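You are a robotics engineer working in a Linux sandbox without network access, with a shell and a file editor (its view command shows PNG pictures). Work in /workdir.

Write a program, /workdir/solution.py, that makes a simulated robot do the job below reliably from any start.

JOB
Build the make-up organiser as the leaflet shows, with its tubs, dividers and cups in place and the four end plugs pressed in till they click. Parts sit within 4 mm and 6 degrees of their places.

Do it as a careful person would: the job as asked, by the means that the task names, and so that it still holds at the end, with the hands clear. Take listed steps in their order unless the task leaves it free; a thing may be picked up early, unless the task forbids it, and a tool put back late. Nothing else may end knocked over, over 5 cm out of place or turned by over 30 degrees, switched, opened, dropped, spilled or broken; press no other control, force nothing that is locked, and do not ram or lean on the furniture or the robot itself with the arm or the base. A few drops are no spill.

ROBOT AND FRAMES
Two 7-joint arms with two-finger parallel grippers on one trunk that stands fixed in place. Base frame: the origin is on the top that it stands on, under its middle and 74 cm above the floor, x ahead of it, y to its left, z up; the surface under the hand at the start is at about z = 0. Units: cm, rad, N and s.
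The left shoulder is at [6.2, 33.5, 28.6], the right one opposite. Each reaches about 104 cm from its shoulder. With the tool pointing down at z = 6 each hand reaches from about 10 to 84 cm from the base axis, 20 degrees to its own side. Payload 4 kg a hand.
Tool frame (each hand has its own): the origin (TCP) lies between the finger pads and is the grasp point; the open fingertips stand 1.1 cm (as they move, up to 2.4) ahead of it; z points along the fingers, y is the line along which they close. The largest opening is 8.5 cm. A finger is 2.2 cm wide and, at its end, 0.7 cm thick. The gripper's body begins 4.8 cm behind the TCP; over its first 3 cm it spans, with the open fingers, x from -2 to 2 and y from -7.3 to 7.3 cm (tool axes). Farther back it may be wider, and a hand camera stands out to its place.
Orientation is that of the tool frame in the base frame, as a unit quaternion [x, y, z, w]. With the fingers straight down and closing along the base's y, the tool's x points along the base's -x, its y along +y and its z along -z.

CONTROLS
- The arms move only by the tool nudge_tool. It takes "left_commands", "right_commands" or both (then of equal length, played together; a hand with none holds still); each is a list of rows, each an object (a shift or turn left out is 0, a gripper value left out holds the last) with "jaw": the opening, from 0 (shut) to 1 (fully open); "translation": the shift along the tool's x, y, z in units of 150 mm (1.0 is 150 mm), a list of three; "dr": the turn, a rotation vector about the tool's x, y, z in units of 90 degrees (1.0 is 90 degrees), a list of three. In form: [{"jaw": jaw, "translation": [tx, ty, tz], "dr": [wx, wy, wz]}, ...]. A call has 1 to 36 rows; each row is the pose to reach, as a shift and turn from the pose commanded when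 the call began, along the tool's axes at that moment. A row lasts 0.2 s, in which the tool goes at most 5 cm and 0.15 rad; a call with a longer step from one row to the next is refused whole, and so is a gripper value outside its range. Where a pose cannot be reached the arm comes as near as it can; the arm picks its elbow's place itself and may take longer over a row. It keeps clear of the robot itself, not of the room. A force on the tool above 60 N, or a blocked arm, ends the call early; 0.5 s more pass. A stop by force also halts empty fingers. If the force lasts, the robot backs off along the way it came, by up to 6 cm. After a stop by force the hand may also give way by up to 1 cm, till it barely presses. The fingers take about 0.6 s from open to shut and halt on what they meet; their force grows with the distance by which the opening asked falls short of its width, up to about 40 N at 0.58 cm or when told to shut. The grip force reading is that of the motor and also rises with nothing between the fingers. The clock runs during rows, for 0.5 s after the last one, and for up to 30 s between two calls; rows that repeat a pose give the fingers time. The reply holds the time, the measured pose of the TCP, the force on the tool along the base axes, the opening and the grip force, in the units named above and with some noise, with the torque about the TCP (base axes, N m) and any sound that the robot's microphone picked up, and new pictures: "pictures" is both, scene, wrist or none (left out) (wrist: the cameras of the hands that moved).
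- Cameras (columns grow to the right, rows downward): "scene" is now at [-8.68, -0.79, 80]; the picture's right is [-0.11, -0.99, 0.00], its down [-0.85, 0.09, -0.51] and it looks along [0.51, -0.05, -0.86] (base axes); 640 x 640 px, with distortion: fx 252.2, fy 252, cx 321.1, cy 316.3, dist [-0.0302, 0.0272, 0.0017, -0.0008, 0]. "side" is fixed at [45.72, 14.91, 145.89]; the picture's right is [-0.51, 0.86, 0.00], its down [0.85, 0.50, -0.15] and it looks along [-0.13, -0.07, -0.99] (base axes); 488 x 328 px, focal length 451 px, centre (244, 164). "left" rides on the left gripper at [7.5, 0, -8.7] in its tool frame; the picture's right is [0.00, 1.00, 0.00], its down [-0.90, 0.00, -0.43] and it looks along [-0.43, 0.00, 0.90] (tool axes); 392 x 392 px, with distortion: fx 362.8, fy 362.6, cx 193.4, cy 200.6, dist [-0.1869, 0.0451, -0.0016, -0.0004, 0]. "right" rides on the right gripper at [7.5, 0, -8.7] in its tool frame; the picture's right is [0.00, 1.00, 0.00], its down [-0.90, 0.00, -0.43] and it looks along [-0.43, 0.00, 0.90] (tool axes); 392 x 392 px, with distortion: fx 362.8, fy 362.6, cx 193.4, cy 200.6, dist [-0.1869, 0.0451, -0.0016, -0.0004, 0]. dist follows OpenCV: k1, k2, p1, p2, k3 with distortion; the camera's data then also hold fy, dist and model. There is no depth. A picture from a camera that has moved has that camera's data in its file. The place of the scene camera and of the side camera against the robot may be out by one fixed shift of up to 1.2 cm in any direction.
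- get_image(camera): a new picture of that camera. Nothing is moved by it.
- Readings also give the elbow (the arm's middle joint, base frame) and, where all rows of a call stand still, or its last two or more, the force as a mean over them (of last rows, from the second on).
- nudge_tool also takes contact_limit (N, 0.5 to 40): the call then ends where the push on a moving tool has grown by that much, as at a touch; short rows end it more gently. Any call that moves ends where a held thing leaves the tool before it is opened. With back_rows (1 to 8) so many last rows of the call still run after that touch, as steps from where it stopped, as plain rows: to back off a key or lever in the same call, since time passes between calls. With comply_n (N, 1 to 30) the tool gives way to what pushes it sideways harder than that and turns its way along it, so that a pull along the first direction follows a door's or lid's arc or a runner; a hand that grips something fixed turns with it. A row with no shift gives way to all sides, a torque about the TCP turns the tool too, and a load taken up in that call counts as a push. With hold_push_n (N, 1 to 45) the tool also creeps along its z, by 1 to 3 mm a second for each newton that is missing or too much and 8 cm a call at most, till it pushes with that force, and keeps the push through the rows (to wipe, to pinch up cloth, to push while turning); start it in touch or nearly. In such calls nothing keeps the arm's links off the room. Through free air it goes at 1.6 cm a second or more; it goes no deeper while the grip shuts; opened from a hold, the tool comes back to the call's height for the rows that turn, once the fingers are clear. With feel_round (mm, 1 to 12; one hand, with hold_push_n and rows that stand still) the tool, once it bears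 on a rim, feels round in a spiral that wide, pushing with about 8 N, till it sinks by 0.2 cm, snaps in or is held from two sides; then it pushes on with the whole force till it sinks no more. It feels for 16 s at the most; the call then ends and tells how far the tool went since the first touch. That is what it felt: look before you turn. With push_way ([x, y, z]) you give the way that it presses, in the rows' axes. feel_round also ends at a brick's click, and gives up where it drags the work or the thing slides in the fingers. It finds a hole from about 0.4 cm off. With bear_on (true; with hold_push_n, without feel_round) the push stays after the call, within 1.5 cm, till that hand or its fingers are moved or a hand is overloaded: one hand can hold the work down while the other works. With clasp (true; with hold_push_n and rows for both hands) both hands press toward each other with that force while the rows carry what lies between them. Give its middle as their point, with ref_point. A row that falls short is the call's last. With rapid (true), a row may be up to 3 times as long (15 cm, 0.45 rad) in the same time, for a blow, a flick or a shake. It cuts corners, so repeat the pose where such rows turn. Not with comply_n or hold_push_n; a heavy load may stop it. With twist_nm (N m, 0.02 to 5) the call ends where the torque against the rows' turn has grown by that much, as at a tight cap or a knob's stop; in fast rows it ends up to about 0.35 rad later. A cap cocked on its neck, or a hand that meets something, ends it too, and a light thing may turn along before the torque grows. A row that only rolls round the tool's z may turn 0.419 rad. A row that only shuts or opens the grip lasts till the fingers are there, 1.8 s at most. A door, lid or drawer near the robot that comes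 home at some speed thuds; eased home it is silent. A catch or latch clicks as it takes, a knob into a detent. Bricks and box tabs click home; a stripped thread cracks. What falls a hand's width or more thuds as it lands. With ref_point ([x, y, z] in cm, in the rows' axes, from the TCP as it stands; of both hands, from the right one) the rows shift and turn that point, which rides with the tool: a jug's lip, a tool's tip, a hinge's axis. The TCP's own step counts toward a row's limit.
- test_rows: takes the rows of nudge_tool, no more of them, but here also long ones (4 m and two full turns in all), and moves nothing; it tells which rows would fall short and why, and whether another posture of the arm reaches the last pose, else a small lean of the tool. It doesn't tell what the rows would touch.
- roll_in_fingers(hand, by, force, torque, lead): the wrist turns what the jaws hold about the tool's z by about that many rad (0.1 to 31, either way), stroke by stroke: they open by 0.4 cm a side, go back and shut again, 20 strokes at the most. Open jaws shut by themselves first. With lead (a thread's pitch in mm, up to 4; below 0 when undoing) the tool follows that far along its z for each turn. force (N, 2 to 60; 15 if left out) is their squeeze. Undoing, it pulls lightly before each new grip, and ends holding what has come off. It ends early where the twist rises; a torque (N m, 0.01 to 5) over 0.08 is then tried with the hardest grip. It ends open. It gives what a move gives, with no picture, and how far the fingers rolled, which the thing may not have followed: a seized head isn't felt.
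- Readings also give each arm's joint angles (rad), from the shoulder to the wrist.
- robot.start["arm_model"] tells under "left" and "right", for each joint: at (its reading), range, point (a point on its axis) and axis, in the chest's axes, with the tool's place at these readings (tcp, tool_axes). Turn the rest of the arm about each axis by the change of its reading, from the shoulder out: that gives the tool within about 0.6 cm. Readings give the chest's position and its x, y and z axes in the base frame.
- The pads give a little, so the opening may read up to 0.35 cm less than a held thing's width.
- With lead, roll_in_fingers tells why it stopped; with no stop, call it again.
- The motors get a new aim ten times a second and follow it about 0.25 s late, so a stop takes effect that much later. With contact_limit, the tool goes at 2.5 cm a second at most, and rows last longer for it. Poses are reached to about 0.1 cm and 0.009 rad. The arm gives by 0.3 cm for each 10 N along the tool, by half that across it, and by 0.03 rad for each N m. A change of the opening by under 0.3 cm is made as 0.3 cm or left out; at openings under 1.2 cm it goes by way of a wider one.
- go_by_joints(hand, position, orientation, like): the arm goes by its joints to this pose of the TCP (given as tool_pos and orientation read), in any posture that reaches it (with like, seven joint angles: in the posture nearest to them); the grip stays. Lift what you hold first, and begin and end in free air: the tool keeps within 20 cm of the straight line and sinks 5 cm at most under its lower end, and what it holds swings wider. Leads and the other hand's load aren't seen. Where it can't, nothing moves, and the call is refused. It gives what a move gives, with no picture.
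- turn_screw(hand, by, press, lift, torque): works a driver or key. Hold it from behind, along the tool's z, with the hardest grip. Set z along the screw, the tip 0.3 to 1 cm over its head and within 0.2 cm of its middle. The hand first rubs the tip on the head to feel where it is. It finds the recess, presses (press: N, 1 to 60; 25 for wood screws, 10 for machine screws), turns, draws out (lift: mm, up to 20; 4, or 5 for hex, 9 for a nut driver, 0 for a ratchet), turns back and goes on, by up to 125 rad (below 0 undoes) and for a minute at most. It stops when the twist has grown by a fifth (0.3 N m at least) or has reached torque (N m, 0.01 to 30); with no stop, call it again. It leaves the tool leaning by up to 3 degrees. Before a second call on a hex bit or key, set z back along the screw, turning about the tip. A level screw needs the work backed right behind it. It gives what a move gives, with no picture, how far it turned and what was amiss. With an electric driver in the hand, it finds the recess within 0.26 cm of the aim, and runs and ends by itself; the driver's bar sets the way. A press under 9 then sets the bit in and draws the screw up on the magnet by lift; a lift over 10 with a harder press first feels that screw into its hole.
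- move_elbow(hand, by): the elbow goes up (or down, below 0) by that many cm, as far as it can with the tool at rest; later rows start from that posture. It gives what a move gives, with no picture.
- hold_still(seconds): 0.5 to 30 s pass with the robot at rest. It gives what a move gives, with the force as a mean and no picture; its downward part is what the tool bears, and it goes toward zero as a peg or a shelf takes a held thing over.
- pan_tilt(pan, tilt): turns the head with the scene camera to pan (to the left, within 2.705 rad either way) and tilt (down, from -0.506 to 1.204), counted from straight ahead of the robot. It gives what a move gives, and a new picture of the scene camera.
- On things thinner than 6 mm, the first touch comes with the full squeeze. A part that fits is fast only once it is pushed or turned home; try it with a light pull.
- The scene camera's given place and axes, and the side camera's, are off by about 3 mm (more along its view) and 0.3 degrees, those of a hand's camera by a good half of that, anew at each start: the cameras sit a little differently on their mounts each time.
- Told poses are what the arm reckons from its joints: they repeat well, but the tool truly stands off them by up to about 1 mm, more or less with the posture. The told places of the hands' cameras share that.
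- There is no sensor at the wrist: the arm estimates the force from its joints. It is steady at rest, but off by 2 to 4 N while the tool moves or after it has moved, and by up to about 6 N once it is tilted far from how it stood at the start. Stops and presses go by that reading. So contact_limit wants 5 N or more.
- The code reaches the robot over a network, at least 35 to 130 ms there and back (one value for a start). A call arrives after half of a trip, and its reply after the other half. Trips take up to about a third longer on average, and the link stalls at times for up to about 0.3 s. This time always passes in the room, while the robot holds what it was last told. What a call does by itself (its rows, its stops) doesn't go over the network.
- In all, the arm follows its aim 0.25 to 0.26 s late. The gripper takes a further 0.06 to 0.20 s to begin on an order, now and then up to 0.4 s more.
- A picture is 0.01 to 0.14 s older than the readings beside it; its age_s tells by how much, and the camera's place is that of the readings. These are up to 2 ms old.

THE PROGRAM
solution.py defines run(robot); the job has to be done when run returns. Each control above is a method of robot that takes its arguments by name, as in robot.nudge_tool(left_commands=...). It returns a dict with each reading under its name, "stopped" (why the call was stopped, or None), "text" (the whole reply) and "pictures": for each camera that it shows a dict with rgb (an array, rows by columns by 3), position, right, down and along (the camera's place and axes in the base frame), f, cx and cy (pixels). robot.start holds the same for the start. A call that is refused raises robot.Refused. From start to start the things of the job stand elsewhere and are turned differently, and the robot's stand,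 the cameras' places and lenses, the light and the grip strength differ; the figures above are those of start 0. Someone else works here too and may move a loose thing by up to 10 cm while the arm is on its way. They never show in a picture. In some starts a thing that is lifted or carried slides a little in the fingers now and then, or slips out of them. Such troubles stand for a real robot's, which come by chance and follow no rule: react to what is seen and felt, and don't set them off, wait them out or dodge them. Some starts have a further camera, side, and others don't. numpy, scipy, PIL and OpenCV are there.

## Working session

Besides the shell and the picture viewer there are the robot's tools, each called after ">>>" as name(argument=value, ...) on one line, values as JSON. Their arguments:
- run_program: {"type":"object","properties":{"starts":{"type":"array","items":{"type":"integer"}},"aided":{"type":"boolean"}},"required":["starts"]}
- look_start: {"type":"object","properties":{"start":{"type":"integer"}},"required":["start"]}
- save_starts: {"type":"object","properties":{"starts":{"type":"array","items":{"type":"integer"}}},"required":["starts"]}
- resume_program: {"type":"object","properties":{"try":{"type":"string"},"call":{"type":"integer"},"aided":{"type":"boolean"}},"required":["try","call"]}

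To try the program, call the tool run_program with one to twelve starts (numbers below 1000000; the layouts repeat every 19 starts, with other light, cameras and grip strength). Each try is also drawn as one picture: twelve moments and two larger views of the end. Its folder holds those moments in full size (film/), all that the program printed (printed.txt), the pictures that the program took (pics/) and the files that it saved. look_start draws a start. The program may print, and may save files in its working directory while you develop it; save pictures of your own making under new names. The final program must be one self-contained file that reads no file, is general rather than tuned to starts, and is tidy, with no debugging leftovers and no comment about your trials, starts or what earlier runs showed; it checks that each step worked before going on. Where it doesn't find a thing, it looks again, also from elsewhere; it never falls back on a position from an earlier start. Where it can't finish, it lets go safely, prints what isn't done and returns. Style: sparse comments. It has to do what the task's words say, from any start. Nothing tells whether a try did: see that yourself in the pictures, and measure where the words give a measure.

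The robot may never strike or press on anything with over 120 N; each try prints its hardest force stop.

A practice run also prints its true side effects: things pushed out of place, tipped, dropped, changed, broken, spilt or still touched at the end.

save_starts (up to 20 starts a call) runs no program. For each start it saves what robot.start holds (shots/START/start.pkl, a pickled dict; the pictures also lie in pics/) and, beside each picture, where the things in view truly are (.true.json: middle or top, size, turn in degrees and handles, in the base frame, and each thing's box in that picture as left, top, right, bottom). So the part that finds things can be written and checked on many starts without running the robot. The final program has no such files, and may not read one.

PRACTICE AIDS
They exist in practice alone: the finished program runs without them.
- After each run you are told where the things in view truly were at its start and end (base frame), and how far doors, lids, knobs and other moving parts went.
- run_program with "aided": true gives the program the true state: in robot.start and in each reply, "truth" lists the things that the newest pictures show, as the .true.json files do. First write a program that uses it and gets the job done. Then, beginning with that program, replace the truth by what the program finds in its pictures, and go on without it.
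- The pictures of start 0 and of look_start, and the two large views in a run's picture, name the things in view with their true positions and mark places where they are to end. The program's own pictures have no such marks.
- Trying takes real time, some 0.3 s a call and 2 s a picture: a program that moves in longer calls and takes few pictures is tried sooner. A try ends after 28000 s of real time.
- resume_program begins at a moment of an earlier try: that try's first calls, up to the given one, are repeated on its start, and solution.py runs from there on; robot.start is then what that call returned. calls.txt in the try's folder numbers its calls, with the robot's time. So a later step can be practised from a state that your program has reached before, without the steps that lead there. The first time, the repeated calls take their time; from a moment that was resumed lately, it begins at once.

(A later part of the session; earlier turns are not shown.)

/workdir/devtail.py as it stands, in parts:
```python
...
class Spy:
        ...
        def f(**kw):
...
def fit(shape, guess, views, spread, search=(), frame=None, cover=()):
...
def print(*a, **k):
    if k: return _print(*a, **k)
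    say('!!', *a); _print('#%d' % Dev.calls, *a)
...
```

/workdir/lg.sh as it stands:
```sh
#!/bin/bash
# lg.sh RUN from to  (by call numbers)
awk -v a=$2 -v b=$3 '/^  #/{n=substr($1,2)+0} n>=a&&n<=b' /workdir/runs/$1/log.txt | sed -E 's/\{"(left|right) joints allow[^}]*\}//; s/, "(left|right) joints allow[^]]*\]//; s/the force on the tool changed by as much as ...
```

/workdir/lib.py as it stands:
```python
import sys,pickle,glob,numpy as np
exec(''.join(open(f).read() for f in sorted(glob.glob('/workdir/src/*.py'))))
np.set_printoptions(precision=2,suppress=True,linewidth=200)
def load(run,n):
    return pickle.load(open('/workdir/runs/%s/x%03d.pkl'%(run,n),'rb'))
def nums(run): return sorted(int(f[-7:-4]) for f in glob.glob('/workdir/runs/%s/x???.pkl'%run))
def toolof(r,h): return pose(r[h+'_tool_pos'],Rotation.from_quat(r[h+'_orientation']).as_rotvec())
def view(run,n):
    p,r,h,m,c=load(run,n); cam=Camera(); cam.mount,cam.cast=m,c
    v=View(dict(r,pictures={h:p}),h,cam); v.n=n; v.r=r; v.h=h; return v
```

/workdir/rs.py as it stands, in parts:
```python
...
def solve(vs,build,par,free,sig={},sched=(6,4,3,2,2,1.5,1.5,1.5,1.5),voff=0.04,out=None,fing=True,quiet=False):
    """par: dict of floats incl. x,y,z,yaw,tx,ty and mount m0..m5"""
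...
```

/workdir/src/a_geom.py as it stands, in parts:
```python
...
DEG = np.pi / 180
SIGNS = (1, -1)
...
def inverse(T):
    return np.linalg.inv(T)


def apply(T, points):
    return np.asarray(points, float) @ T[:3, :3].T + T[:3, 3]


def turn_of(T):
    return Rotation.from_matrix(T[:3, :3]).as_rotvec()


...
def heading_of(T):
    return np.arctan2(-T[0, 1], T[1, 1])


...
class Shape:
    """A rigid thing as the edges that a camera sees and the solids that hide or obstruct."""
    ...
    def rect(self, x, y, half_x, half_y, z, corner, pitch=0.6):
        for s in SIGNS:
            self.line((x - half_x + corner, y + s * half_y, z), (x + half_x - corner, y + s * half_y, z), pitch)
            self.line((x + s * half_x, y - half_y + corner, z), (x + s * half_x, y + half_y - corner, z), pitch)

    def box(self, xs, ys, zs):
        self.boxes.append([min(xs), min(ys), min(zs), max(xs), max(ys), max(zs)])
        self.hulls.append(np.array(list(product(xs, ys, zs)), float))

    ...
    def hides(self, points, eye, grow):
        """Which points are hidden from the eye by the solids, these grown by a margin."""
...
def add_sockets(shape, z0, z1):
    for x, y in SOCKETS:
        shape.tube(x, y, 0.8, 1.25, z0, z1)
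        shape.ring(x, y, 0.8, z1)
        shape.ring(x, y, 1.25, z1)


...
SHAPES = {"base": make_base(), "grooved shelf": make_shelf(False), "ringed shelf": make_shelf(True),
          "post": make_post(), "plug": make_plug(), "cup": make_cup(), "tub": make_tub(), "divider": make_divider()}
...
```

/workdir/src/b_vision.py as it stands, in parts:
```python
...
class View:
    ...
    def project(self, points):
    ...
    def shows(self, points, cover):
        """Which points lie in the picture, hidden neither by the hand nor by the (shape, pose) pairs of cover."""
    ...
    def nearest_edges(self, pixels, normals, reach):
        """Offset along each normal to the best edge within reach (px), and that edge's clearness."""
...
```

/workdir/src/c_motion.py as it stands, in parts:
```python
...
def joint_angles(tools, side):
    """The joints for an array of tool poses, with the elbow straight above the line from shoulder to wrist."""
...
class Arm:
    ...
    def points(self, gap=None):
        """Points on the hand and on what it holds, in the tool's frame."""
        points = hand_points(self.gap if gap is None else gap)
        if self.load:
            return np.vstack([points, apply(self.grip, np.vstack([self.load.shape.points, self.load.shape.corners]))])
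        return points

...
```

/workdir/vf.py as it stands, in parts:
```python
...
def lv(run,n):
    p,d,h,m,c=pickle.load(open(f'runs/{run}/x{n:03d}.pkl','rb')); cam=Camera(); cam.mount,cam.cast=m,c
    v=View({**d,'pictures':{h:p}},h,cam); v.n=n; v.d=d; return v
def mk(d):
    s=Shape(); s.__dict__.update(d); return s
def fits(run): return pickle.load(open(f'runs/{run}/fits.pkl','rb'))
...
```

```bash
cd /workdir && python3 - <<'E'
from lib import *
for run,a,b in (('014_start6',170,232),('014_start9',100,156)):
  for n in nums(run):
    if a<=n<=b:
        p,r,h,_,_=load(run,n); T=toolof(r,h)
        o='left' if h=='right' else 'right'
        print(n,h[0],T[:3,3].round(0),int(heading_of(T)/DEG),np.array(r[h+'_joint angles']),np.array(r[h+'_elbow']).round(0),joint_angles([T],1 if h=='left' else -1)[0][[0,1]], '|',np.array(r[o+'_joint angles'])[:3],np.array(r[o+'_elbow']).round(0))
E
```

```text
171 l [32. -2. 24.] -148 [ 0.8   0.53  0.36  1.58 -0.68  1.47 -0.79] [22. 18. 65.] [0.57 0.52] | [ 0.27 -0.23  0.5 ] [ -3. -36.  70.]
173 r [ 22. -30.  15.] -166 [ 0.41  0.43  0.27  2.17 -0.05  1.17  0.14] [ 23. -26.  67.] [0.21 0.43] | [ 0.58 -0.29  0.68] [-3. 40. 69.]
174 r [ 19. -31.  13.] -166 [ 0.42  0.45  0.29  2.29 -0.06  1.03  0.16] [ 23. -26.  66.] [0.2  0.44] | [ 0.58 -0.29  0.68] [-3. 40. 69.]
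178 r [39. -5. 21.] 92 [ 0.61  0.33  0.39  2.05 -0.97  0.92 -1.11] [ 18. -25.  68.] [0.31 0.32] | [ 0.58 -0.29  0.68] [-3. 40. 69.]
183 r [39. -8. 24.] 92 [ 0.55  0.26  0.41  2.02 -0.88  1.02 -1.15] [ 16. -28.  69.] [0.22 0.26] | [ 0.58 -0.29  0.68] [-3. 40. 69.]
184 r [34. -2. 27.] 91 [ 1.16  0.19  0.58  1.84 -0.38  1.03 -1.97] [ 10. -26.  70.] [0.68 0.18] | [ 0.58 -0.29  0.68] [-4. 40. 69.]
185 r [ 41. -37.  17.] 87 [ 0.24  0.43  0.79  2.   -0.64  1.08 -0.71] [ 23. -29.  67.] [-0.34  0.36] | [ 0.58 -0.29  0.68] [-3. 40. 69.]
186 r [ 41. -37.   8.] 87 [ 0.14  0.61  0.66  2.1  -0.85  0.88 -0.49] [ 30. -30.  63.] [-0.33  0.54] | [ 0.58 -0.29  0.68] [-3. 40. 69.]
190 r [40.  5. 24.] 91 [ 1.16  0.47  0.66  1.61 -0.58  1.07 -1.86] [ 14. -16.  66.] [0.72 0.42] | [ 0.58 -0.29  0.68] [-3. 40. 69.]
195 r [34. -2. 36.] 91 [ 1.27  0.13  0.69  1.61 -0.32  1.3  -2.07] [  8. -28.  70.] [0.68 0.13] | [ 0.58 -0.29  0.68] [-4. 40. 69.]
197 r [ 18. -15.  13.] -86 [1.32 0.38 0.14 2.17 0.15 0.99 0.35] [ 10. -18.  68.] [1.22 0.38] | [ 0.58 -0.29  0.68] [-3. 40. 69.]
198 r [ 18. -16.   7.] -86 [1.31 0.55 0.13 2.25 0.17 0.74 0.31] [ 12. -12.  64.] [1.21 0.55] | [ 0.58 -0.29  0.68] [-3. 40. 69.]
203 r [39. 15. 25.] 106 [ 1.19  0.6   0.73  1.42 -0.86  1.24 -1.57] [ 16. -11.  63.] [0.77 0.54] | [ 0.58 -0.29  0.68] [-3. 40. 69.]
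208 r [38. 17. 28.] 105 [ 1.21  0.6   0.72  1.31 -0.83  1.3  -1.69] [ 15. -11.  63.] [0.81 0.54] | [ 0.58 -0.29  0.68] [-3. 40. 69.]
213 r [38. 20. 27.] 104 [ 1.3   0.87  0.81  0.77 -0.58  1.67 -2.08] [15. -2. 55.] [1.04 0.82] | [ 0.58 -0.29  0.68] [-3. 40. 69.]
215 l [30. 41. 35.] -90 [ 0.12 -0.14 -0.07  1.94  0.42  1.45 -1.84] [ 0. 34. 70.] [ 0.22 -0.14] | [ 1.34 -0.61  0.87] [  1. -56.  63.]
216 l [48. 42. 35.] -90 [ 0.09  0.27 -0.02  1.48  0.45  1.44 -1.74] [17. 33. 69.] [0.1  0.27] | [ 1.34 -0.61  0.87] [  1. -56.  63.]
217 l [46. 23. 35.] -90 [ 0.45  0.37 -0.11  1.35  0.41  1.66 -2.14] [20. 27. 68.] [0.53 0.37] | [ 1.34 -0.61  0.87] [  1. -56.  63.]
218 l [42.  5. 35.] -90 [ 0.79  0.59 -0.14  1.    0.36  1.9  -2.43] [23. 17. 64.] [0.85 0.59] | [ 1.34 -0.61  0.87] [  1. -56.  63.]
219 l [28.  5. 35.] -90 [ 0.96  0.39 -0.18  1.33  0.26  1.82 -2.7 ] [15. 20. 68.] [1.08 0.38] | [ 1.34 -0.61  0.87] [  1. -56.  63.]
220 l [30. 23. 35.] -90 [ 0.7   0.07 -0.07  1.74  0.32  1.64 -2.37] [ 9. 31. 71.] [0.77 0.07] | [ 1.34 -0.61  0.87] [  1. -56.  63.]
222 r [ 30. -41.  35.] 90 [ 0.72 -0.18  0.42  1.96  0.49  1.49 -1.96] [  1. -38.  70.] [ 0.21 -0.15] | [ 0.88 -0.39  0.83] [-3. 45. 68.]
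223 r [ 48. -42.  35.] 89 [ 0.55  0.3   0.62  1.51  0.27  1.38 -1.57] [ 17. -27.  69.] [0.1  0.28] | [ 0.88 -0.39  0.83] [-3. 45. 68.]
224 r [ 46. -23.  35.] 89 [ 0.85  0.39  0.51  1.37  0.22  1.59 -1.95] [ 17. -21.  68.] [0.52 0.37] | [ 0.88 -0.39  0.83] [-3. 46. 68.]
225 r [42. -5. 35.] 89 [ 1.06  0.6   0.44  1.02  0.1   1.84 -2.21] [ 18. -12.  63.] [0.85 0.59] | [ 0.88 -0.39  0.83] [-3. 45. 68.]
226 r [28. -5. 35.] 89 [ 1.34  0.39  0.4   1.35  0.11  1.79 -2.5 ] [ 10. -18.  68.] [1.08 0.38] | [ 0.88 -0.39  0.83] [-3. 46. 68.]
227 r [ 30. -23.  35.] 90 [ 1.19  0.06  0.46  1.76  0.29  1.63 -2.33] [  8. -31.  71.] [0.77 0.07] | [ 0.88 -0.39  0.83] [-3. 45. 68.]
100 l [38. 11. 15.] 157 [ 0.75  0.39  0.22  1.95 -0.12  0.81 -0.07] [18. 22. 67.] [0.59 0.39] | [ 0.27 -0.23  0.5 ] [ -3. -36.  70.]
105 l [39.  4. 28.] 157 [ 0.85  0.32  0.18  1.55 -0.06  1.28 -0.27] [15. 23. 68.] [0.72 0.32] | [ 0.27 -0.23  0.5 ] [ -3. -36.  70.]
106 l [30. 32. 15.] -179 [ 0.34  0.44  0.41  2.04 -0.16  1.15  0.16] [23. 27. 67.] [0.04 0.43] | [ 0.27 -0.23  0.5 ] [ -3. -36.  70.]
107 l [29. 32.  8.] -179 [ 0.3   0.56  0.36  2.14 -0.21  0.93  0.22] [28. 27. 64.] [0.04 0.55] | [ 0.27 -0.23  0.5 ] [ -3. -36.  70.]
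111 l [40.  7. 17.] -112 [ 0.68  0.47  0.47  1.87 -0.76  1.06 -0.98] [22. 21. 66.] [0.34 0.45] | [ 0.27 -0.23  0.5 ] [ -3. -36.  70.]
116 l [41.  8. 23.] -111 [ 0.65  0.38  0.49  1.78 -0.67  1.22 -1.07] [19. 24. 68.] [0.3  0.36] | [ 0.27 -0.23  0.5 ] [ -3. -36.  70.]
118 r [ 28. -20.  15.] -179 [ 0.48  0.28  0.11  2.15 -0.15  0.96 -0.27] [ 17. -28.  69.] [0.39 0.28] | [ 0.53 -0.28  0.66] [-3. 39. 69.]
119 r [ 26. -20.   8.] -179 [ 0.49  0.43  0.1   2.28 -0.23  0.69 -0.19] [ 22. -25.  67.] [0.41 0.43] | [ 0.53 -0.28  0.66] [-3. 39. 69.]
123 r [33.  7. 17.] -112 [ 0.92  0.73 -0.16  1.28  0.13  1.41  0.09] [ 23. -11.  60.] [1.01 0.72] | [ 0.53 -0.28  0.66] [-3. 39. 69.]
128 r [33.  9. 24.] -111 [ 0.93  0.7  -0.17  1.08  0.13  1.62  0.1 ] [ 23. -12.  61.] [1.02 0.69] | [ 0.53 -0.28  0.66] [-3. 39. 69.]
130 l [29. 42. 16.] -157 [ 0.27  0.35  0.83  2.16 -0.24  1.02  0.33] [20. 30. 68.] [-0.38  0.28] | [ 0.21 -0.23  0.46] [ -3. -35.  70.]
131 l [29. 42. 13.] -157 [ 0.21  0.43  0.79  2.18 -0.32  0.94  0.4 ] [24. 30. 67.] [-0.39  0.36] | [ 0.21 -0.23  0.46] [ -3. -36.  70.]
135 l [25.  4. 21.] -172 [ 1.2   0.32  0.52  1.9  -0.38  1.17 -0.64] [11. 21. 68.] [0.8 0.3] | [ 0.21 -0.23  0.46] [ -3. -35.  70.]
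140 l [25.  4. 25.] -171 [ 1.19  0.28  0.51  1.81 -0.34  1.3  -0.7 ] [11. 22. 69.] [0.79 0.27] | [ 0.21 -0.23  0.46] [ -3. -36.  70.]
142 r [ 25. -31.  15.] -172 [ 0.32  0.32  0.25  2.19 -0.05  1.08  0.1 ] [ 19. -29.  68.] [0.12 0.31] | [ 1.   -0.43  0.86] [-3. 48. 67.]
143 r [ 24. -31.  13.] -172 [ 0.31  0.36  0.24  2.26 -0.07  0.96  0.12] [ 20. -29.  68.] [0.12 0.36] | [ 1.   -0.43  0.86] [-3. 48. 67.]
147 r [29. 14. 21.] 157 [ 0.94  0.67  0.12  1.33 -0.5   1.34 -1.06] [ 22. -12.  62.] [0.87 0.67] | [ 1.   -0.43  0.86] [-3. 48. 67.]
152 r [30. 13. 24.] 157 [ 0.93  0.64  0.15  1.25 -0.5   1.45 -1.08] [ 22. -13.  62.] [0.85 0.65] | [ 1.   -0.43  0.86] [-3. 48. 67.]
154 l [23. 42. 16.] -129 [ 1.54 -0.34  1.97  2.31  0.25  0.95 -0.64] [ 7. 46. 68.] [-0.59  0.18] | [ 0.51 -0.27  0.65] [ -3. -39.  69.]
155 l [24. 42. 13.] -129 [ 1.65 -0.43  2.07  2.35  0.36  0.85 -0.74] [ 9. 50. 67.] [-0.6   0.26] | [ 0.51 -0.27  0.65] [ -3. -39.  69.]
```

```bash
cd /workdir && ./lg.sh 014_start0 0 60 220 | grep -v -E '^ #[0-9]+ [0-9/s]+ [lr] n[0-9]+ at .* gap 8\.[45]. $' | head -70; cat vf.py
```

```text
 #3 10/9s go_by l n0 at [34.01 32.97 36.98] F [1. . -2.] gap 8.51 
 #5 20/17s go_by r n0 at [33.98 -32.99 36.98] F [1. 1. 1.] gap 8.51 
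== recover after call 6
 found v7-19 on None: 21 DOUBT MISSING []
== tub after call 19
 fit0 measure_stack v[21] d [-.02 .06 -. ] r [. -. -.] s .76 at [31.61 -8.15 -. ]
 job right tub66[29.4 -47.1 2.4] tilt 15 in part 15
 locate [-.08 .34 .01] [29.28 -46.75 .48] .82
 #23 104/146s r n8 at [29.51 -50.34 8.36] F [. 3. .] gap 1.52 
 locate [.02 -. .04] [29.3 -46.75 .52] .81
 #24 106/149s r n10 {lim8} at [29.53 -50.37 4.91] F [. 2. 1.] gap 1.52 
 #25 108/152s r n3 at [29.52 -50.36 4.91] F [1. 3. 2.] gap .29 
 #26 109/154s r n4 at [29.57 -50.39 7.15] F [-1. . -1.] gap .29 
 #27 117/166s r n35 at [39.01 -6.4 6.62] F [. 1. 2.] gap .29 
 fit1 check_grip v[27] d [.21 .13 . ] r [.3 .7 -.2] s .45 at [35.63 -7.27 2.19]
 grip [.45 .76 .78 .42 .3 ] [.19 -.13 -.77]
 fit2 measure_stack v[27] d [-.05 -.17 -. ] r [-. . -.] s .74 at [31.56 -8.32 -. ]
 #28 119/171s r n10 {lim10} at [38.98 -6.5 5.74] F [3. -. 9.] gap .36 
 #29 121/173s r n5 {'hold_push_n': 10} at [38.97 -6.51 5.74] F [3. -1. 10.] gap .36 
 pushed [.1 -.1 -.22]
 #30 123/177s r n3 at [38.97 -6.52 5.94] F [1. 3. 1.] gap 1.67 
 #31 125/179s r n3 at [38.77 -6.46 7.76] F [1. 2. -.] gap 1.67 
 fit3 measure_stack v[32] d [.03 .04 -. ] r [. . .2] s .80 at [31.59 -8.27 -. ]
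 fit4 measure_seated v[32] d [.01 .01 .24] r [.1 1.5 .4] s .79 at [35.58 -7.54 1.04]
 seated [.02 .01 .24] .79
!! Trouble: the tub doesn't sit in its place.
== recover after call 32
 fit5 measure_stack v[45, 44, 38, 46] d [.09 -. -.01] r [-. . .1] s .66 at [31.69 -8.27 -.01]
 found v34-46 on None: tub80[35.4 -7.7 2. ] DOUBT MISSING []
== tub after call 46
 fit6 measure_stack v[47] d [.01 . -.01] r [-. -. -.1] s .70 at [31.7 -8.27 -.01]
 job right tub80[35.4 -7.7 2. ] tilt 15 in part 15
 locate [-.76 -.25 . ] [34.63 -7.96 .03] .6
 #49 192/254s r n8 at [35.79 -12.18 7.85] F [-. . 1.] gap 1.56 
 locate [-.25 -.04 .02] [34.39 -8. .05] .49
 #50 194/257s r n10 {lim8} at [35.59 -12.23 4.37] F [-. 1. 2.] gap 1.56 
 #51 196/259s r n3 at [35.58 -12.19 4.49] F [-. 3. 1.] gap .29 
 #52 198/262s r n4 at [35.65 -12.18 6.7 ] F [-. 1. -.] gap .29 
 #53 200/267s r n10 at [28.75 -13.18 6.73] F [-1. 1. 2.] gap .29 
 fit7 check_grip v[53] d [-.02 -.07 -.02] r [.5 -.1 -.4] s .25 at [27.56 -8.9 2.34]
 grip [.25 .25 .45 .42 .42] [.27 .01 -.7 ]
 fit8 measure_stack v[53] d [-.17 -.05 . ] r [-. -. -.2] s .62 at [31.53 -8.33 . ]
 #54 203/270s r n10 {lim10} at [28.4 -13.23 5.45] F [2. 2. 1.] gap .29 
 #55 204/273s r n5 {'hold_push_n': 10} at [28.47 -13.17 4.96] F [. 1. 7.] gap .29 
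 pushed [.02 .05 -.98]
 #56 206/275s r n3 at [28.43 -13.18 4.96] F [. . 1.] gap 1.60 
 #57 208/276s r n4 at [28.48 -13.13 7.96] F [. 1. -1.] gap 1.60 
 fit9 measure_stack v[58] d [.18 -.1 -.01] r [. -. -.3] s .77 at [31.71 -8.43 -.01]
 fit10 measure_seated v[58] d [-.07 -.12 -.31] r [.4 -. .3] s .64 at [27.61 -9.21 .48]
 seated [-.09 -.11 -.31] .64
!! Trouble: the tub doesn't sit in its place.
== recover after call 58
"""vf.py RUN fit numbers... : overlays"""
from dev import *
def lv(run,n):
    p,d,h,m,c=pickle.load(open(f'runs/{run}/x{n:03d}.pkl','rb')); cam=Camera(); cam.mount,cam.cast=m,c
    v=View({**d,'pictures':{h:p}},h,cam); v.n=n; v.d=d; return v
def mk(d):
    s=Shape(); s.__dict__.update(d); return s
def fits(run): return pickle.load(open(f'runs/{run}/fits.pkl','rb'))
if __name__=='__main__':
    run=sys.argv[1]; F=fits(run); ims=[]; lab=[]
    for a in sys.argv[2:]:
        if a[0]=='v': v=lv(run,int(a[1:])); ims.append(draw(v,[])); lab.append(a); continue
        vs,sh,g,T,cov=F[int(a)]; v=lv(run,vs[-1]); im=draw(v,[])
        for U,col in((T,(0,255,0)),):
            for q in outline(mk(sh),U,v,[(mk(c),W) for c,W in cov],np.eye(4))[0]: cv2.circle(im,tuple(np.round((q+.5)*2-.5).astype(int)),2,col,-1)
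        ims.append(im); lab.append('fit%s v%d'%(a,vs[-1]))
    n=len(ims); mont(ims,min(n,2 if n<5 else 3),784 if n<3 else 620 if n<5 else 500,'v/o.png',lab)
```

```bash
cd /workdir && python3 vf.py 014_start0 1 2 3 4; python3 - <<'E'
from lib import *
for n in (21,27,32):
    p,r,h,_,_=load('014_start0',n)
    for t in r['truth']:
        if 'tub' in t['name'] or 'base' in t['name']: print(n,{k:v for k,v in t.items() if k!='box'})
E
```

```text
21 {'name': 'rack base', 'centre': [31.6, -8.3, 1.3], 'size': [22.0, 13.1, 2.6], 'yaw': 10.0, 'tilt': 0, 'foot_top_z': [0.0, 2.6]}
21 {'name': 'little tub', 'centre': [30.2, 33.6, 2.5], 'size': [7.2, 9.0, 4.0], 'yaw': -90.0, 'tilt': 0, 'foot_top_z': [0.5, 4.5]}
21 {'name': 'little tub', 'centre': [29.4, -46.8, 2.5], 'size': [7.2, 9.0, 4.0], 'yaw': -94.0, 'tilt': 0, 'foot_top_z': [0.5, 4.5]}
27 {'name': 'rack base', 'centre': [31.6, -8.3, 1.3], 'size': [22.0, 13.1, 2.6], 'yaw': 10.0, 'tilt': 0, 'foot_top_z': [0.0, 2.6]}
27 {'name': 'little tub', 'centre': [30.2, 33.6, 2.5], 'size': [7.2, 9.0, 4.0], 'yaw': -90.0, 'tilt': 0, 'foot_top_z': [0.5, 4.5]}
27 {'name': 'little tub', 'centre': [35.7, -7.4, 3.7], 'size': [7.2, 9.0, 4.0], 'yaw': 10.0, 'tilt': 1, 'foot_top_z': [1.6, 5.8]}
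32 {'name': 'rack base', 'centre': [31.6, -8.3, 1.3], 'size': [22.0, 13.1, 2.6], 'yaw': 10.0, 'tilt': 0, 'foot_top_z': [0.0, 2.6]}
32 {'name': 'little tub', 'centre': [30.2, 33.6, 2.5], 'size': [7.2, 9.0, 4.0], 'yaw': -90.0, 'tilt': 0, 'foot_top_z': [0.5, 4.5]}
32 {'name': 'little tub', 'centre': [35.6, -7.5, 3.1], 'size': [7.2, 9.0, 4.0], 'yaw': 10.0, 'tilt': 4, 'foot_top_z': [0.8, 5.3]}
```

View /workdir/v/o.png

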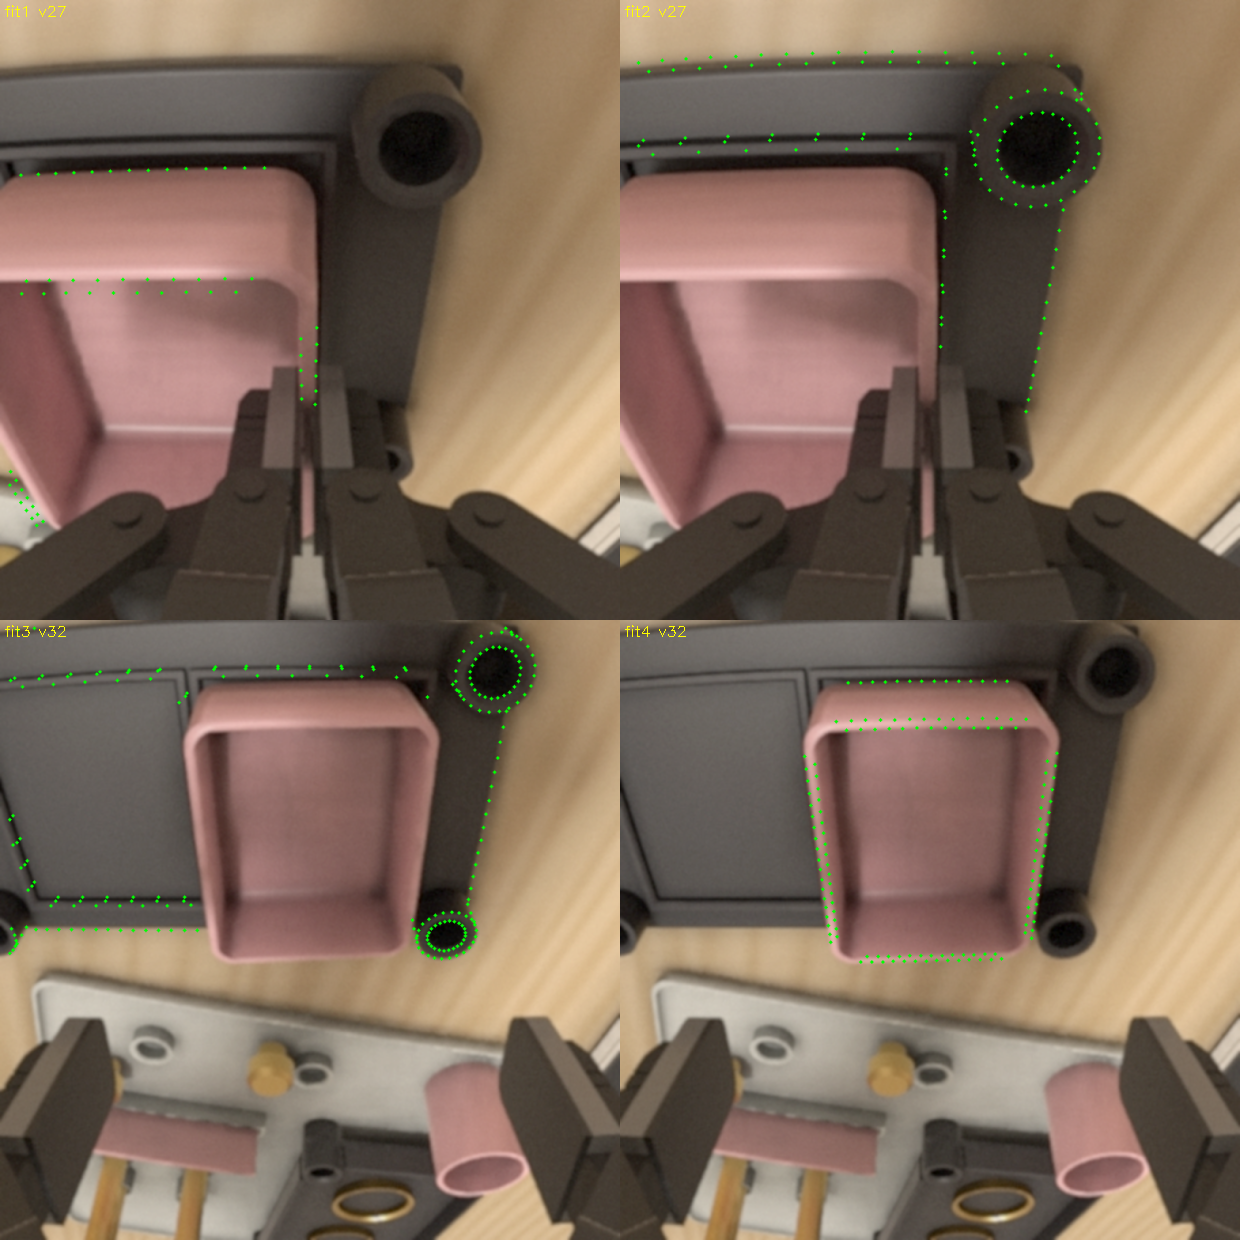

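```bash
cd /workdir && cat > /tmp/a.py <<'E'
from vf import *
run='014_start0'
F=fits(run)
vs,sh,g,T,cov=F[4]
base=F[3][3]
cov=[(mk(c),W) for c,W in cov]
for ns in ([32],[32,47],[47],[32,44,45,46,47]):
    V=[lv(run,n) for n in ns]
    U=g
    for axes in ((0,1,2),(2,3,4),(0,1,5),(2,3,4)):
        U,s=fit(SHAPES['tub'],U,V,(.3,.3,.6,.09,.09,.04),axes,cover=cov)
    D=inverse(g)@U
    print(ns,s,apply(D,SHAPES['tub'].middle)-SHAPES['tub'].middle,turn_of(D)/DEG)
    print(apply(D,[(a*3.6,b*4.5,0) for a in (1,-1) for b in (1,-1)]))
E
cp /tmp/a.py a_.py; python3 a_.py
```

```text
[32] 0.8052870867911389 [-0.02  0.02  0.25] [0.46 3.15 0.26]
[[ 3.44  4.55  0.09]
 [ 3.48 -4.45  0.02]
 [-3.74  4.52  0.49]
 [-3.7  -4.48  0.42]]
[32, 47] 0.8589920921684274 [-0.03  0.08  0.31] [0.64 3.75 0.05]
[[ 3.43  4.6   0.13]
 [ 3.43 -4.4   0.03]
 [-3.76  4.59  0.6 ]
 [-3.75 -4.41  0.5 ]]
[47] 0.8576982592562635 [-0.   -0.18  0.27] [0.21 7.54 0.06]
[[ 3.31  4.33 -0.17]
 [ 3.31 -4.67 -0.2 ]
 [-3.83  4.33  0.78]
 [-3.82 -4.67  0.74]]
[32, 44, 45, 46, 47] 0.8249415304075688 [-0.02 -0.03  0.31] [ 3.1   3.7  -0.45]
[[ 3.48  4.55  0.32]
 [ 3.4  -4.44 -0.16]
 [-3.7   4.59  0.79]
 [-3.79 -4.4   0.3 ]]
```

```bash
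cd /workdir && cat > a_.py <<'E'
from vf import *
data=[]
for s in (0,2,3,4,5,6,8,9,10):
    run='014_start%d'%s
    try: F=fits(run)
    except: continue
    vs,sh,g,T,cov=F[0]
    v=lv(run,vs[0])
    b=Shape('black'); b.box((-11, 11), (-6.5, 6.5), (0, 0.8)); b.rect(0, 0, 11, 6.5, 0.8, 0.3); b.rect(0, 0, 11, 6.5, 0, 0.3); add_sockets(b,.8,2.6)
    T,sc=fit(b,T,[v],(.1,.1,.02,.001,.001,.01))
    data.append((v,T)); print(s,sc,apply(inverse(T),v.eye))
# rectified strips
ims=[]
for v,T in data[:6]:
    X,Y=np.meshgrid(np.arange(-9.5,9.5,.025),np.arange(-6,6,.025))
    px=v.project(apply(T,np.dstack([X,Y,0*X+.8]))).astype(np.float32)
    im=cv2.remap(v.rgb,px,None,cv2.INTER_CUBIC); im=np.clip((im-20)*2.2,0,255).astype(np.uint8)
    ims.append(im)
cv2.imwrite('v/o.png',np.vstack([np.hstack(ims[i:i+2]) for i in (0,2)])[...,::-1])
def score(f):
    out=[]
    for v,T in data:
        s=Shape(); f(s)
        pts,tan=s.points,s.tangents
        P=apply(T,pts); px=v.project(P); al=v.project(P+.01*tan@T[:3,:3].T)-px; n=al[:,::-1]*(1,-1)/np.linalg.norm(al,axis=1)[:,None]
        k=v.shows(P,())
        g=cv2.GaussianBlur(v.rgb.mean(2),None,.5)
        a=cv2.remap(g,(px+.7*n).astype(np.float32)[None],None,cv2.INTER_CUBIC)[0]-cv2.remap(g,(px-.7*n).astype(np.float32)[None],None,cv2.INTER_CUBIC)[0]
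        out.append(a[k].mean() if k.sum()>5 else 0)
    return np.array(out)
E
python3 a_.py
```

```text
0 0.7851422525236929 [-0.13 17.14 25.1 ]
2 0.8175493509275142 [  0.16 -16.95  25.05]
3 0.8619819846850236 [-0.69 10.96 21.94]
4 0.8110205754640215 [  0.05 -21.34  21.75]
5 0.8013118850126899 [ 0.22 17.52 25.37]
6 0.7764886248311914 [-17.23   0.15  25.34]
8 0.8136554328997461 [  0.3  -20.78  21.83]
9 0.7797838038173039 [ 0.24 17.13 25.17]
10 0.8189978753433038 [-0.78 10.76 22.33]
```

View /workdir/v/o.png

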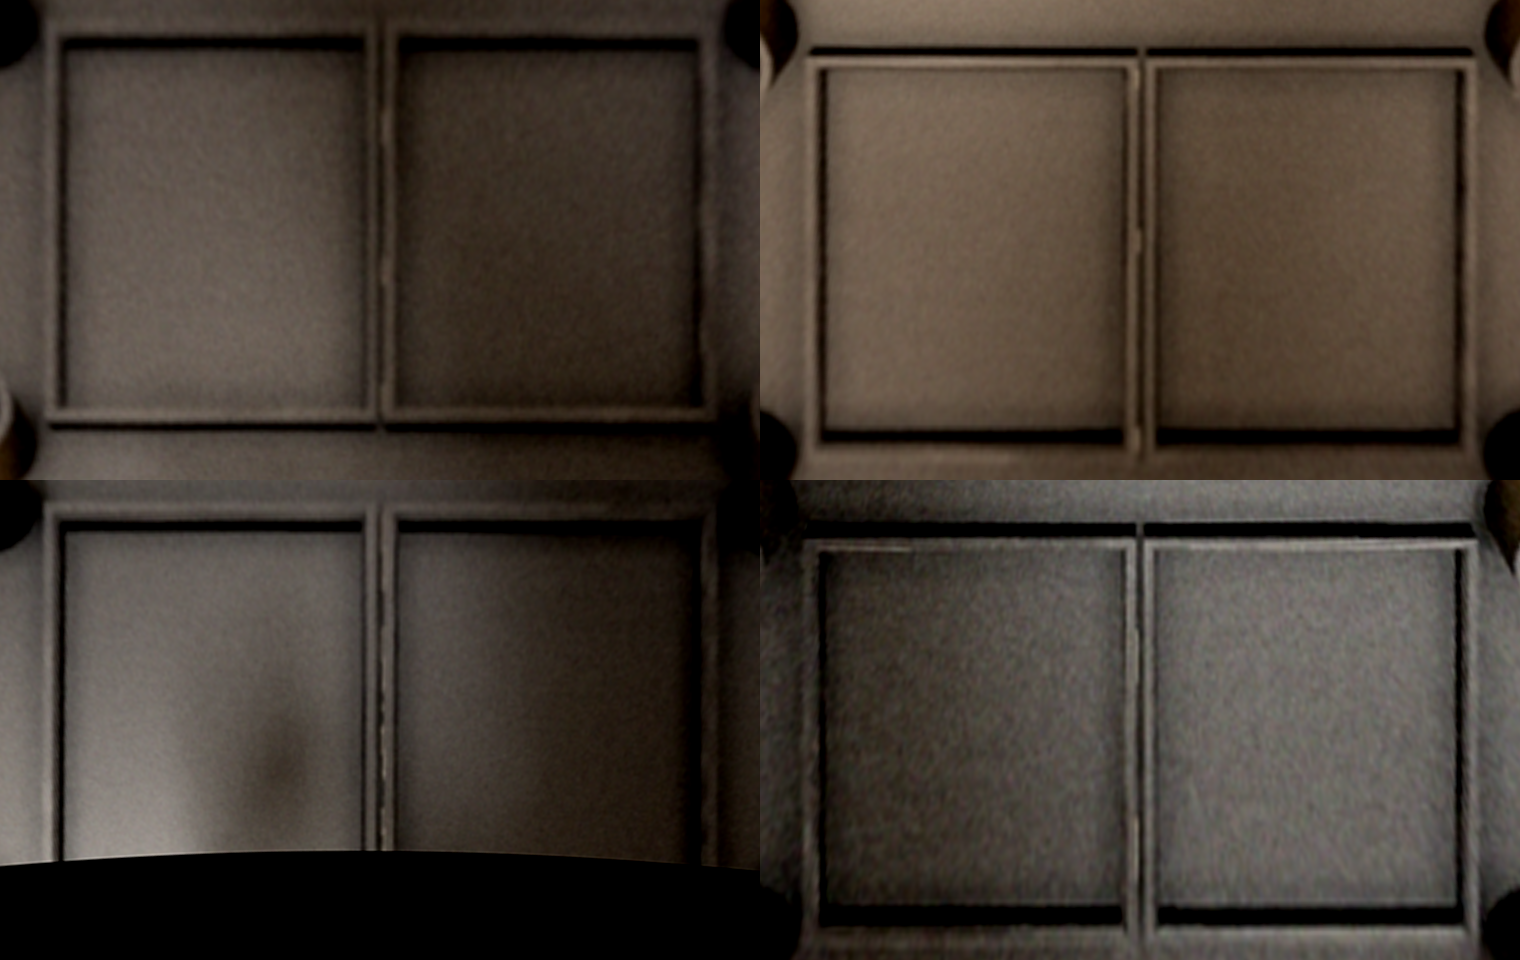

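```bash
cd /workdir && sed -i '/^# rectified/,$d' a_.py && cat >> a_.py <<'E'
from scipy.optimize import least_squares
def model(p):
    c,hx,hy,t,h=p
    shape=Shape(); shape.box((-11, 11), (-6.5, 6.5), (0, 0.8))
    for x,s in product((c,-c),SIGNS):
        shape.box((x+s*hx,x+s*(hx+t)),(-hy-t,hy+t),(.8,.8+h)); shape.box((x-hx-t,x+hx+t),(s*hy,s*(hy+t)),(.8,.8+h))
        for z in (.8,.8+h): shape.rect(x,0,hx+t*(s>0),hy+t*(s>0),z,.5,.3)
    return shape
def resid(p,reach=1.5):
    sh=model(p); R=[];Wt=[];J=[]
    for v,T in data:
        eye=apply(inverse(T),v.eye); free=~sh.hides(sh.points,eye,-.02)
        P=apply(T,sh.points[free]); tan=sh.tangents[free]@T[:3,:3].T; px=v.project(P); k=v.shows(P,())
        al=v.project(P+.01*tan)-px; n=al[:,::-1]*(1,-1)/np.linalg.norm(al,axis=1)[:,None]
        m,w=v.nearest_edges(px[k],n[k],reach); R.append(m); Wt.append(w)
        J.append(np.stack([((v.project(apply(T,model(np.array(p)+1e-4*e).points[free]))-px)*n).sum(1)[k]/1e-4 if len(model(np.array(p)+1e-4*e).points)==len(sh.points) else 0*m for e in np.eye(5)],1))
    return np.concatenate(R),np.concatenate(Wt),np.vstack(J)
for h0 in (.35,.45,.55):
  p=np.array([4.09,3.74,4.64,.24,h0])
  for it in range(5):
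    r,w,J=resid(p); w=w/(1+(r/.6)**2)
    p=p+np.linalg.solve(J.T*w@J+np.eye(5),J.T*w@r)
  print(p.round(3),w.mean())
E
python3 a_.py | tail -3
```

```text
[4.08 3.77 4.72 0.2  0.31] 0.5863083252204897
[4.09 3.77 4.65 0.2  0.42] 0.5593441776809153
[4.1  3.77 4.62 0.23 0.48] 0.5754139420127655
```

```bash
cd /workdir && grep -h -E "pushed|seated \[|^== |grip \[" runs/014_start*/log.txt | awk '/^==/{k=$2} /seated \[/{print k, $0}' | sed 's/\[ */[/' | tr -d '[]' | awk '{n[$1]++; x[$1]+=$3*$3; y[$1]+=$4*$4; z[$1]+=$5; zz[$1]+=$5*$5; if($6<m[$1]||!m[$1])m[$1]=$6} END{for(k in n) printf "%s n%d rms x %.3f y %.3f z mean %.3f rms %.3f min score %.2f\n",k,n[k],sqrt(x[k]/n[k]),sqrt(y[k]/n[k]),z[k]/n[k],sqrt(zz[k]/n[k]),m[k]}'; for s in 2 3 4 5 6 8 9 10; do grep -h -E "pushed|seated \[|^== " runs/014_start$s/log.txt | awk '/^==/{k=$2} k=="tub"&&!/^==/{printf "%s", $0} END{print ""}'; done; ./lg.sh 014_start10 120 130;  ./lg.sh 014_start10 217 230
```

```text
divider n16 rms x 0.134 y 0.088 z mean 0.012 rms 0.068 min score 0.75
tub n26 rms x 0.103 y 0.120 z mean -0.115 rms 0.288 min score 0.53
grooved n8 rms x 0.028 y 0.018 z mean -0.064 rms 0.072 min score 0.72
ringed n7 rms x 0.115 y 0.041 z mean -0.050 rms 0.069 min score 0.80
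cup n5 rms x 0.100 y 0.050 z mean 0.136 rms 0.200 min score 0.74
plug n39 rms x 0.070 y 0.048 z mean 0.301 rms 0.443 min score 0.59
post n63 rms x 0.059 y 0.051 z mean -0.017 rms 0.066 min score 0.60
    pushed [0.1  0.01 0.07]    seated [ 0.02 -0.03  0.01] 0.81    pushed [ 0.08 -0.07  0.47]    pushed [-0.1   0.08  0.04]    seated [-0.08  0.08  0.  ] 0.87
    pushed [-0.01  0.09 -0.01]    seated [-0.01  0.02  0.02] 0.7    pushed [ 0.2  -0.01  0.  ]    seated [ 0.15  0.06 -0.  ] 0.79
    pushed [0.04 0.06 0.01]    seated [ 0.   -0.02  0.06] 0.71    pushed [ 0.1  -0.02  0.06]    seated [-0.09 -0.03  0.03] 0.79
    pushed [0.11 0.1  0.22]    pushed [0.1  0.11 0.18]    pushed [-0.09 -0.18  0.19]    pushed [0.03 0.06 0.2 ]    pushed [-0.16  0.05  0.14]    seated [ 0.16 -0.11  0.08] 0.82    pushed [-0.04 -0.06  0.53]    pushed [ 0.03 -0.05  0.26]    pushed [-0.36  0.27 -0.25]    seated [ 0.02 -0.01  0.05] 0.87
    pushed [ 0.04 -0.19  0.44]    pushed [ 0.02 -0.02  0.03]    seated [ 0.04 -0.03  0.02] 0.76    pushed [0.34 0.06 0.48]    pushed [-0.   -0.01  0.01]    seated [-0.06 -0.03 -0.1 ] 0.93
    pushed [-0.26 -0.09  0.24]    pushed [-0.06 -0.1  -0.01]    seated [0.03 0.07 0.  ] 0.82    pushed [0.27 0.08 0.05]    seated [-0.18 -0.03  0.09] 0.72
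    pushed [0.09 0.05 0.03]    seated [0.01 0.09 0.08] 0.67    pushed [ 0.15 -0.14 -0.04]    seated [-0.2   0.07 -0.03] 0.7
    pushed [0.09 0.26 0.3 ]    pushed [-0.03 -0.06 -0.17]    seated [-0.11 -0.03  0.  ] 0.69    pushed [-0.08 -0.01  0.39]    pushed [0.07 0.05 0.17]    pushed [0.1  0.15 0.14]    seated [ 0.18  0.14 -0.01] 0.78
 #120 404/565s r n8 at [26.12 -24.39 8.45] F [1. 2. 1.] gap 1.67 
 locate [-.01 .01 .01] [25.52 -24.24 .48] .73
 #121 407/567s r n10 {lim8} at [26.15 -24.41 5.14] F [3. 2. .] gap 1.67 
 #122 408/570s r n3 at [26.16 -24.39 5.14] F [3. 2. 1.] gap .41 
 #123 410/573s r n4 at [26.16 -24.33 7.36] F [2. 3. -2.] gap .41 
 #124 415/583s r n26 at [32.49 7.52 16.79] F [-. -1. -.] gap .41 
 fit38 check_grip v[124] d [-.06 .14 -.02] r [.1 .2 .2] s .78 at [32.51 6.81 12.19]
 grip [.78 .62 .61 .51 .54] [.14 -.03 .05]
 fit39 measure_stack v[124] d [-.02 .04 -.01] r [. -. -.2] s .67 at [35.69 6.91 7.89]
 #125 420/593s r n22 {lim10} at [32.32 7.7 14.33] F [2. 1. 2.] gap .41 {"row 20: touch"}
 #126 422/597s r n5 {'hold_push_n': 10} at [32.35 7.72 14.31] F [-. 2. 11.] gap .41 
 pushed [.08 .08 .01]
 #127 423/601s r n3 at [32.34 7.73 14.32] F [1. 3. .] gap 1.67 
 #128 425/603s r n4 at [32.3 7.58 16.82] F [1. 1. -.] gap 1.67 
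 #129 427/606s r n8 at [32.37 11.24 23.91] F [3. -2. -1.] gap 8.53 
 fit40 measure_stack v[129] d [.06 .02 -.01] r [. -. -.1] s .67 at [35.75 6.94 7.89]
 fit41 measure_seated v[129] d [-.31 -.02 -.07] r [.4 -.3 -. ] s .75 at [32.05 6.96 9.63]
 seated [-.31 -.03 -.07] .75
!! Trouble: the divider doesn't sit in its place.
== recover after call 129
 #130 432/611s r n24 at [27.84 -41.97 37.01] F [2. 3. 1.] gap 8.53 
 #217 742/1007s r n30 at [42.74 -26.65 18.22] F [4. 3. 1.] gap 8.48 
 #218 744/1010s r n10 at [44.8 -31.1 16.71] F [2. 2. .] gap 8.48 
 locate [-.01 . .09] [43.47 -37.33 .34] .89
 #219 748/1014s r n9 at [44.71 -31.04 7.76] F [2. 1. 2.] gap 1.57 
 locate [.05 .02 .06] [43.52 -37.31 .4 ] .85
 #220 750/1017s r n9 {lim8} at [44.74 -31.03 4.82] F [4. . 2.] gap 1.57 
 #221 752/1019s r n3 at [44.74 -31.03 4.82] F [4. . 2.] gap .35 
 #222 753/1021s r n4 at [44.75 -30.99 7.08] F [3. 3. -1.] gap .35 
 #223 760/1032s r n30 at [36.39 -3.1 23.53] F [4. . -2.] gap .35 
 #224 762/1037s r n10 at [35.27 .62 23.87] F [1. 1. -1.] gap .35 
 fit66 check_grip v[224] d [. -.02 .04] r [.5 -.1 -.1] s .73 at [35.53 6.96 19.34]
 grip [.73 .63 .35 .25 .19] [.02 -.05 -.09]
 #225 767/1047s r n19 {lim10} at [35.3 .67 21.3 ] F [1. -1. 8.] gap .35 
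 #226 768/1051s r n5 {'hold_push_n': 10} at [35.3 .67 21.3 ] F [1. -1. 8.] gap .35 
 pushed [-.05 .13 .03]
 #227 770/1056s r n3 at [35.31 .65 21.33] F [2. . .] gap 1.67 
 #228 772/1058s r n3 at [35.22 .64 23.09] F [2. 1. -1.] gap 1.67 
 #229 774/1061s r n11 at [27.81 7.06 35.74] F [1. . 1.] gap 8.48 
 fit67 measure_stack v[229] d [-.28 -.03 -. ] r [-. -. -.9] s .51 at [35.34 6.88 7.9 ]
 fit68 measure_seated v[229] d [.3 .09 -.1 ] r [.1 . .8] s .80 at [35.64 6.97 16.7 ]
 seated [.29 .09 -.1 ] .8
!! Trouble: the ringed shelf doesn't sit in its place.
== recover after call 229
 #230 782/1068s r n32 at [27.87 -37.94 37.09] F [. 1. .] gap 8.48 
```

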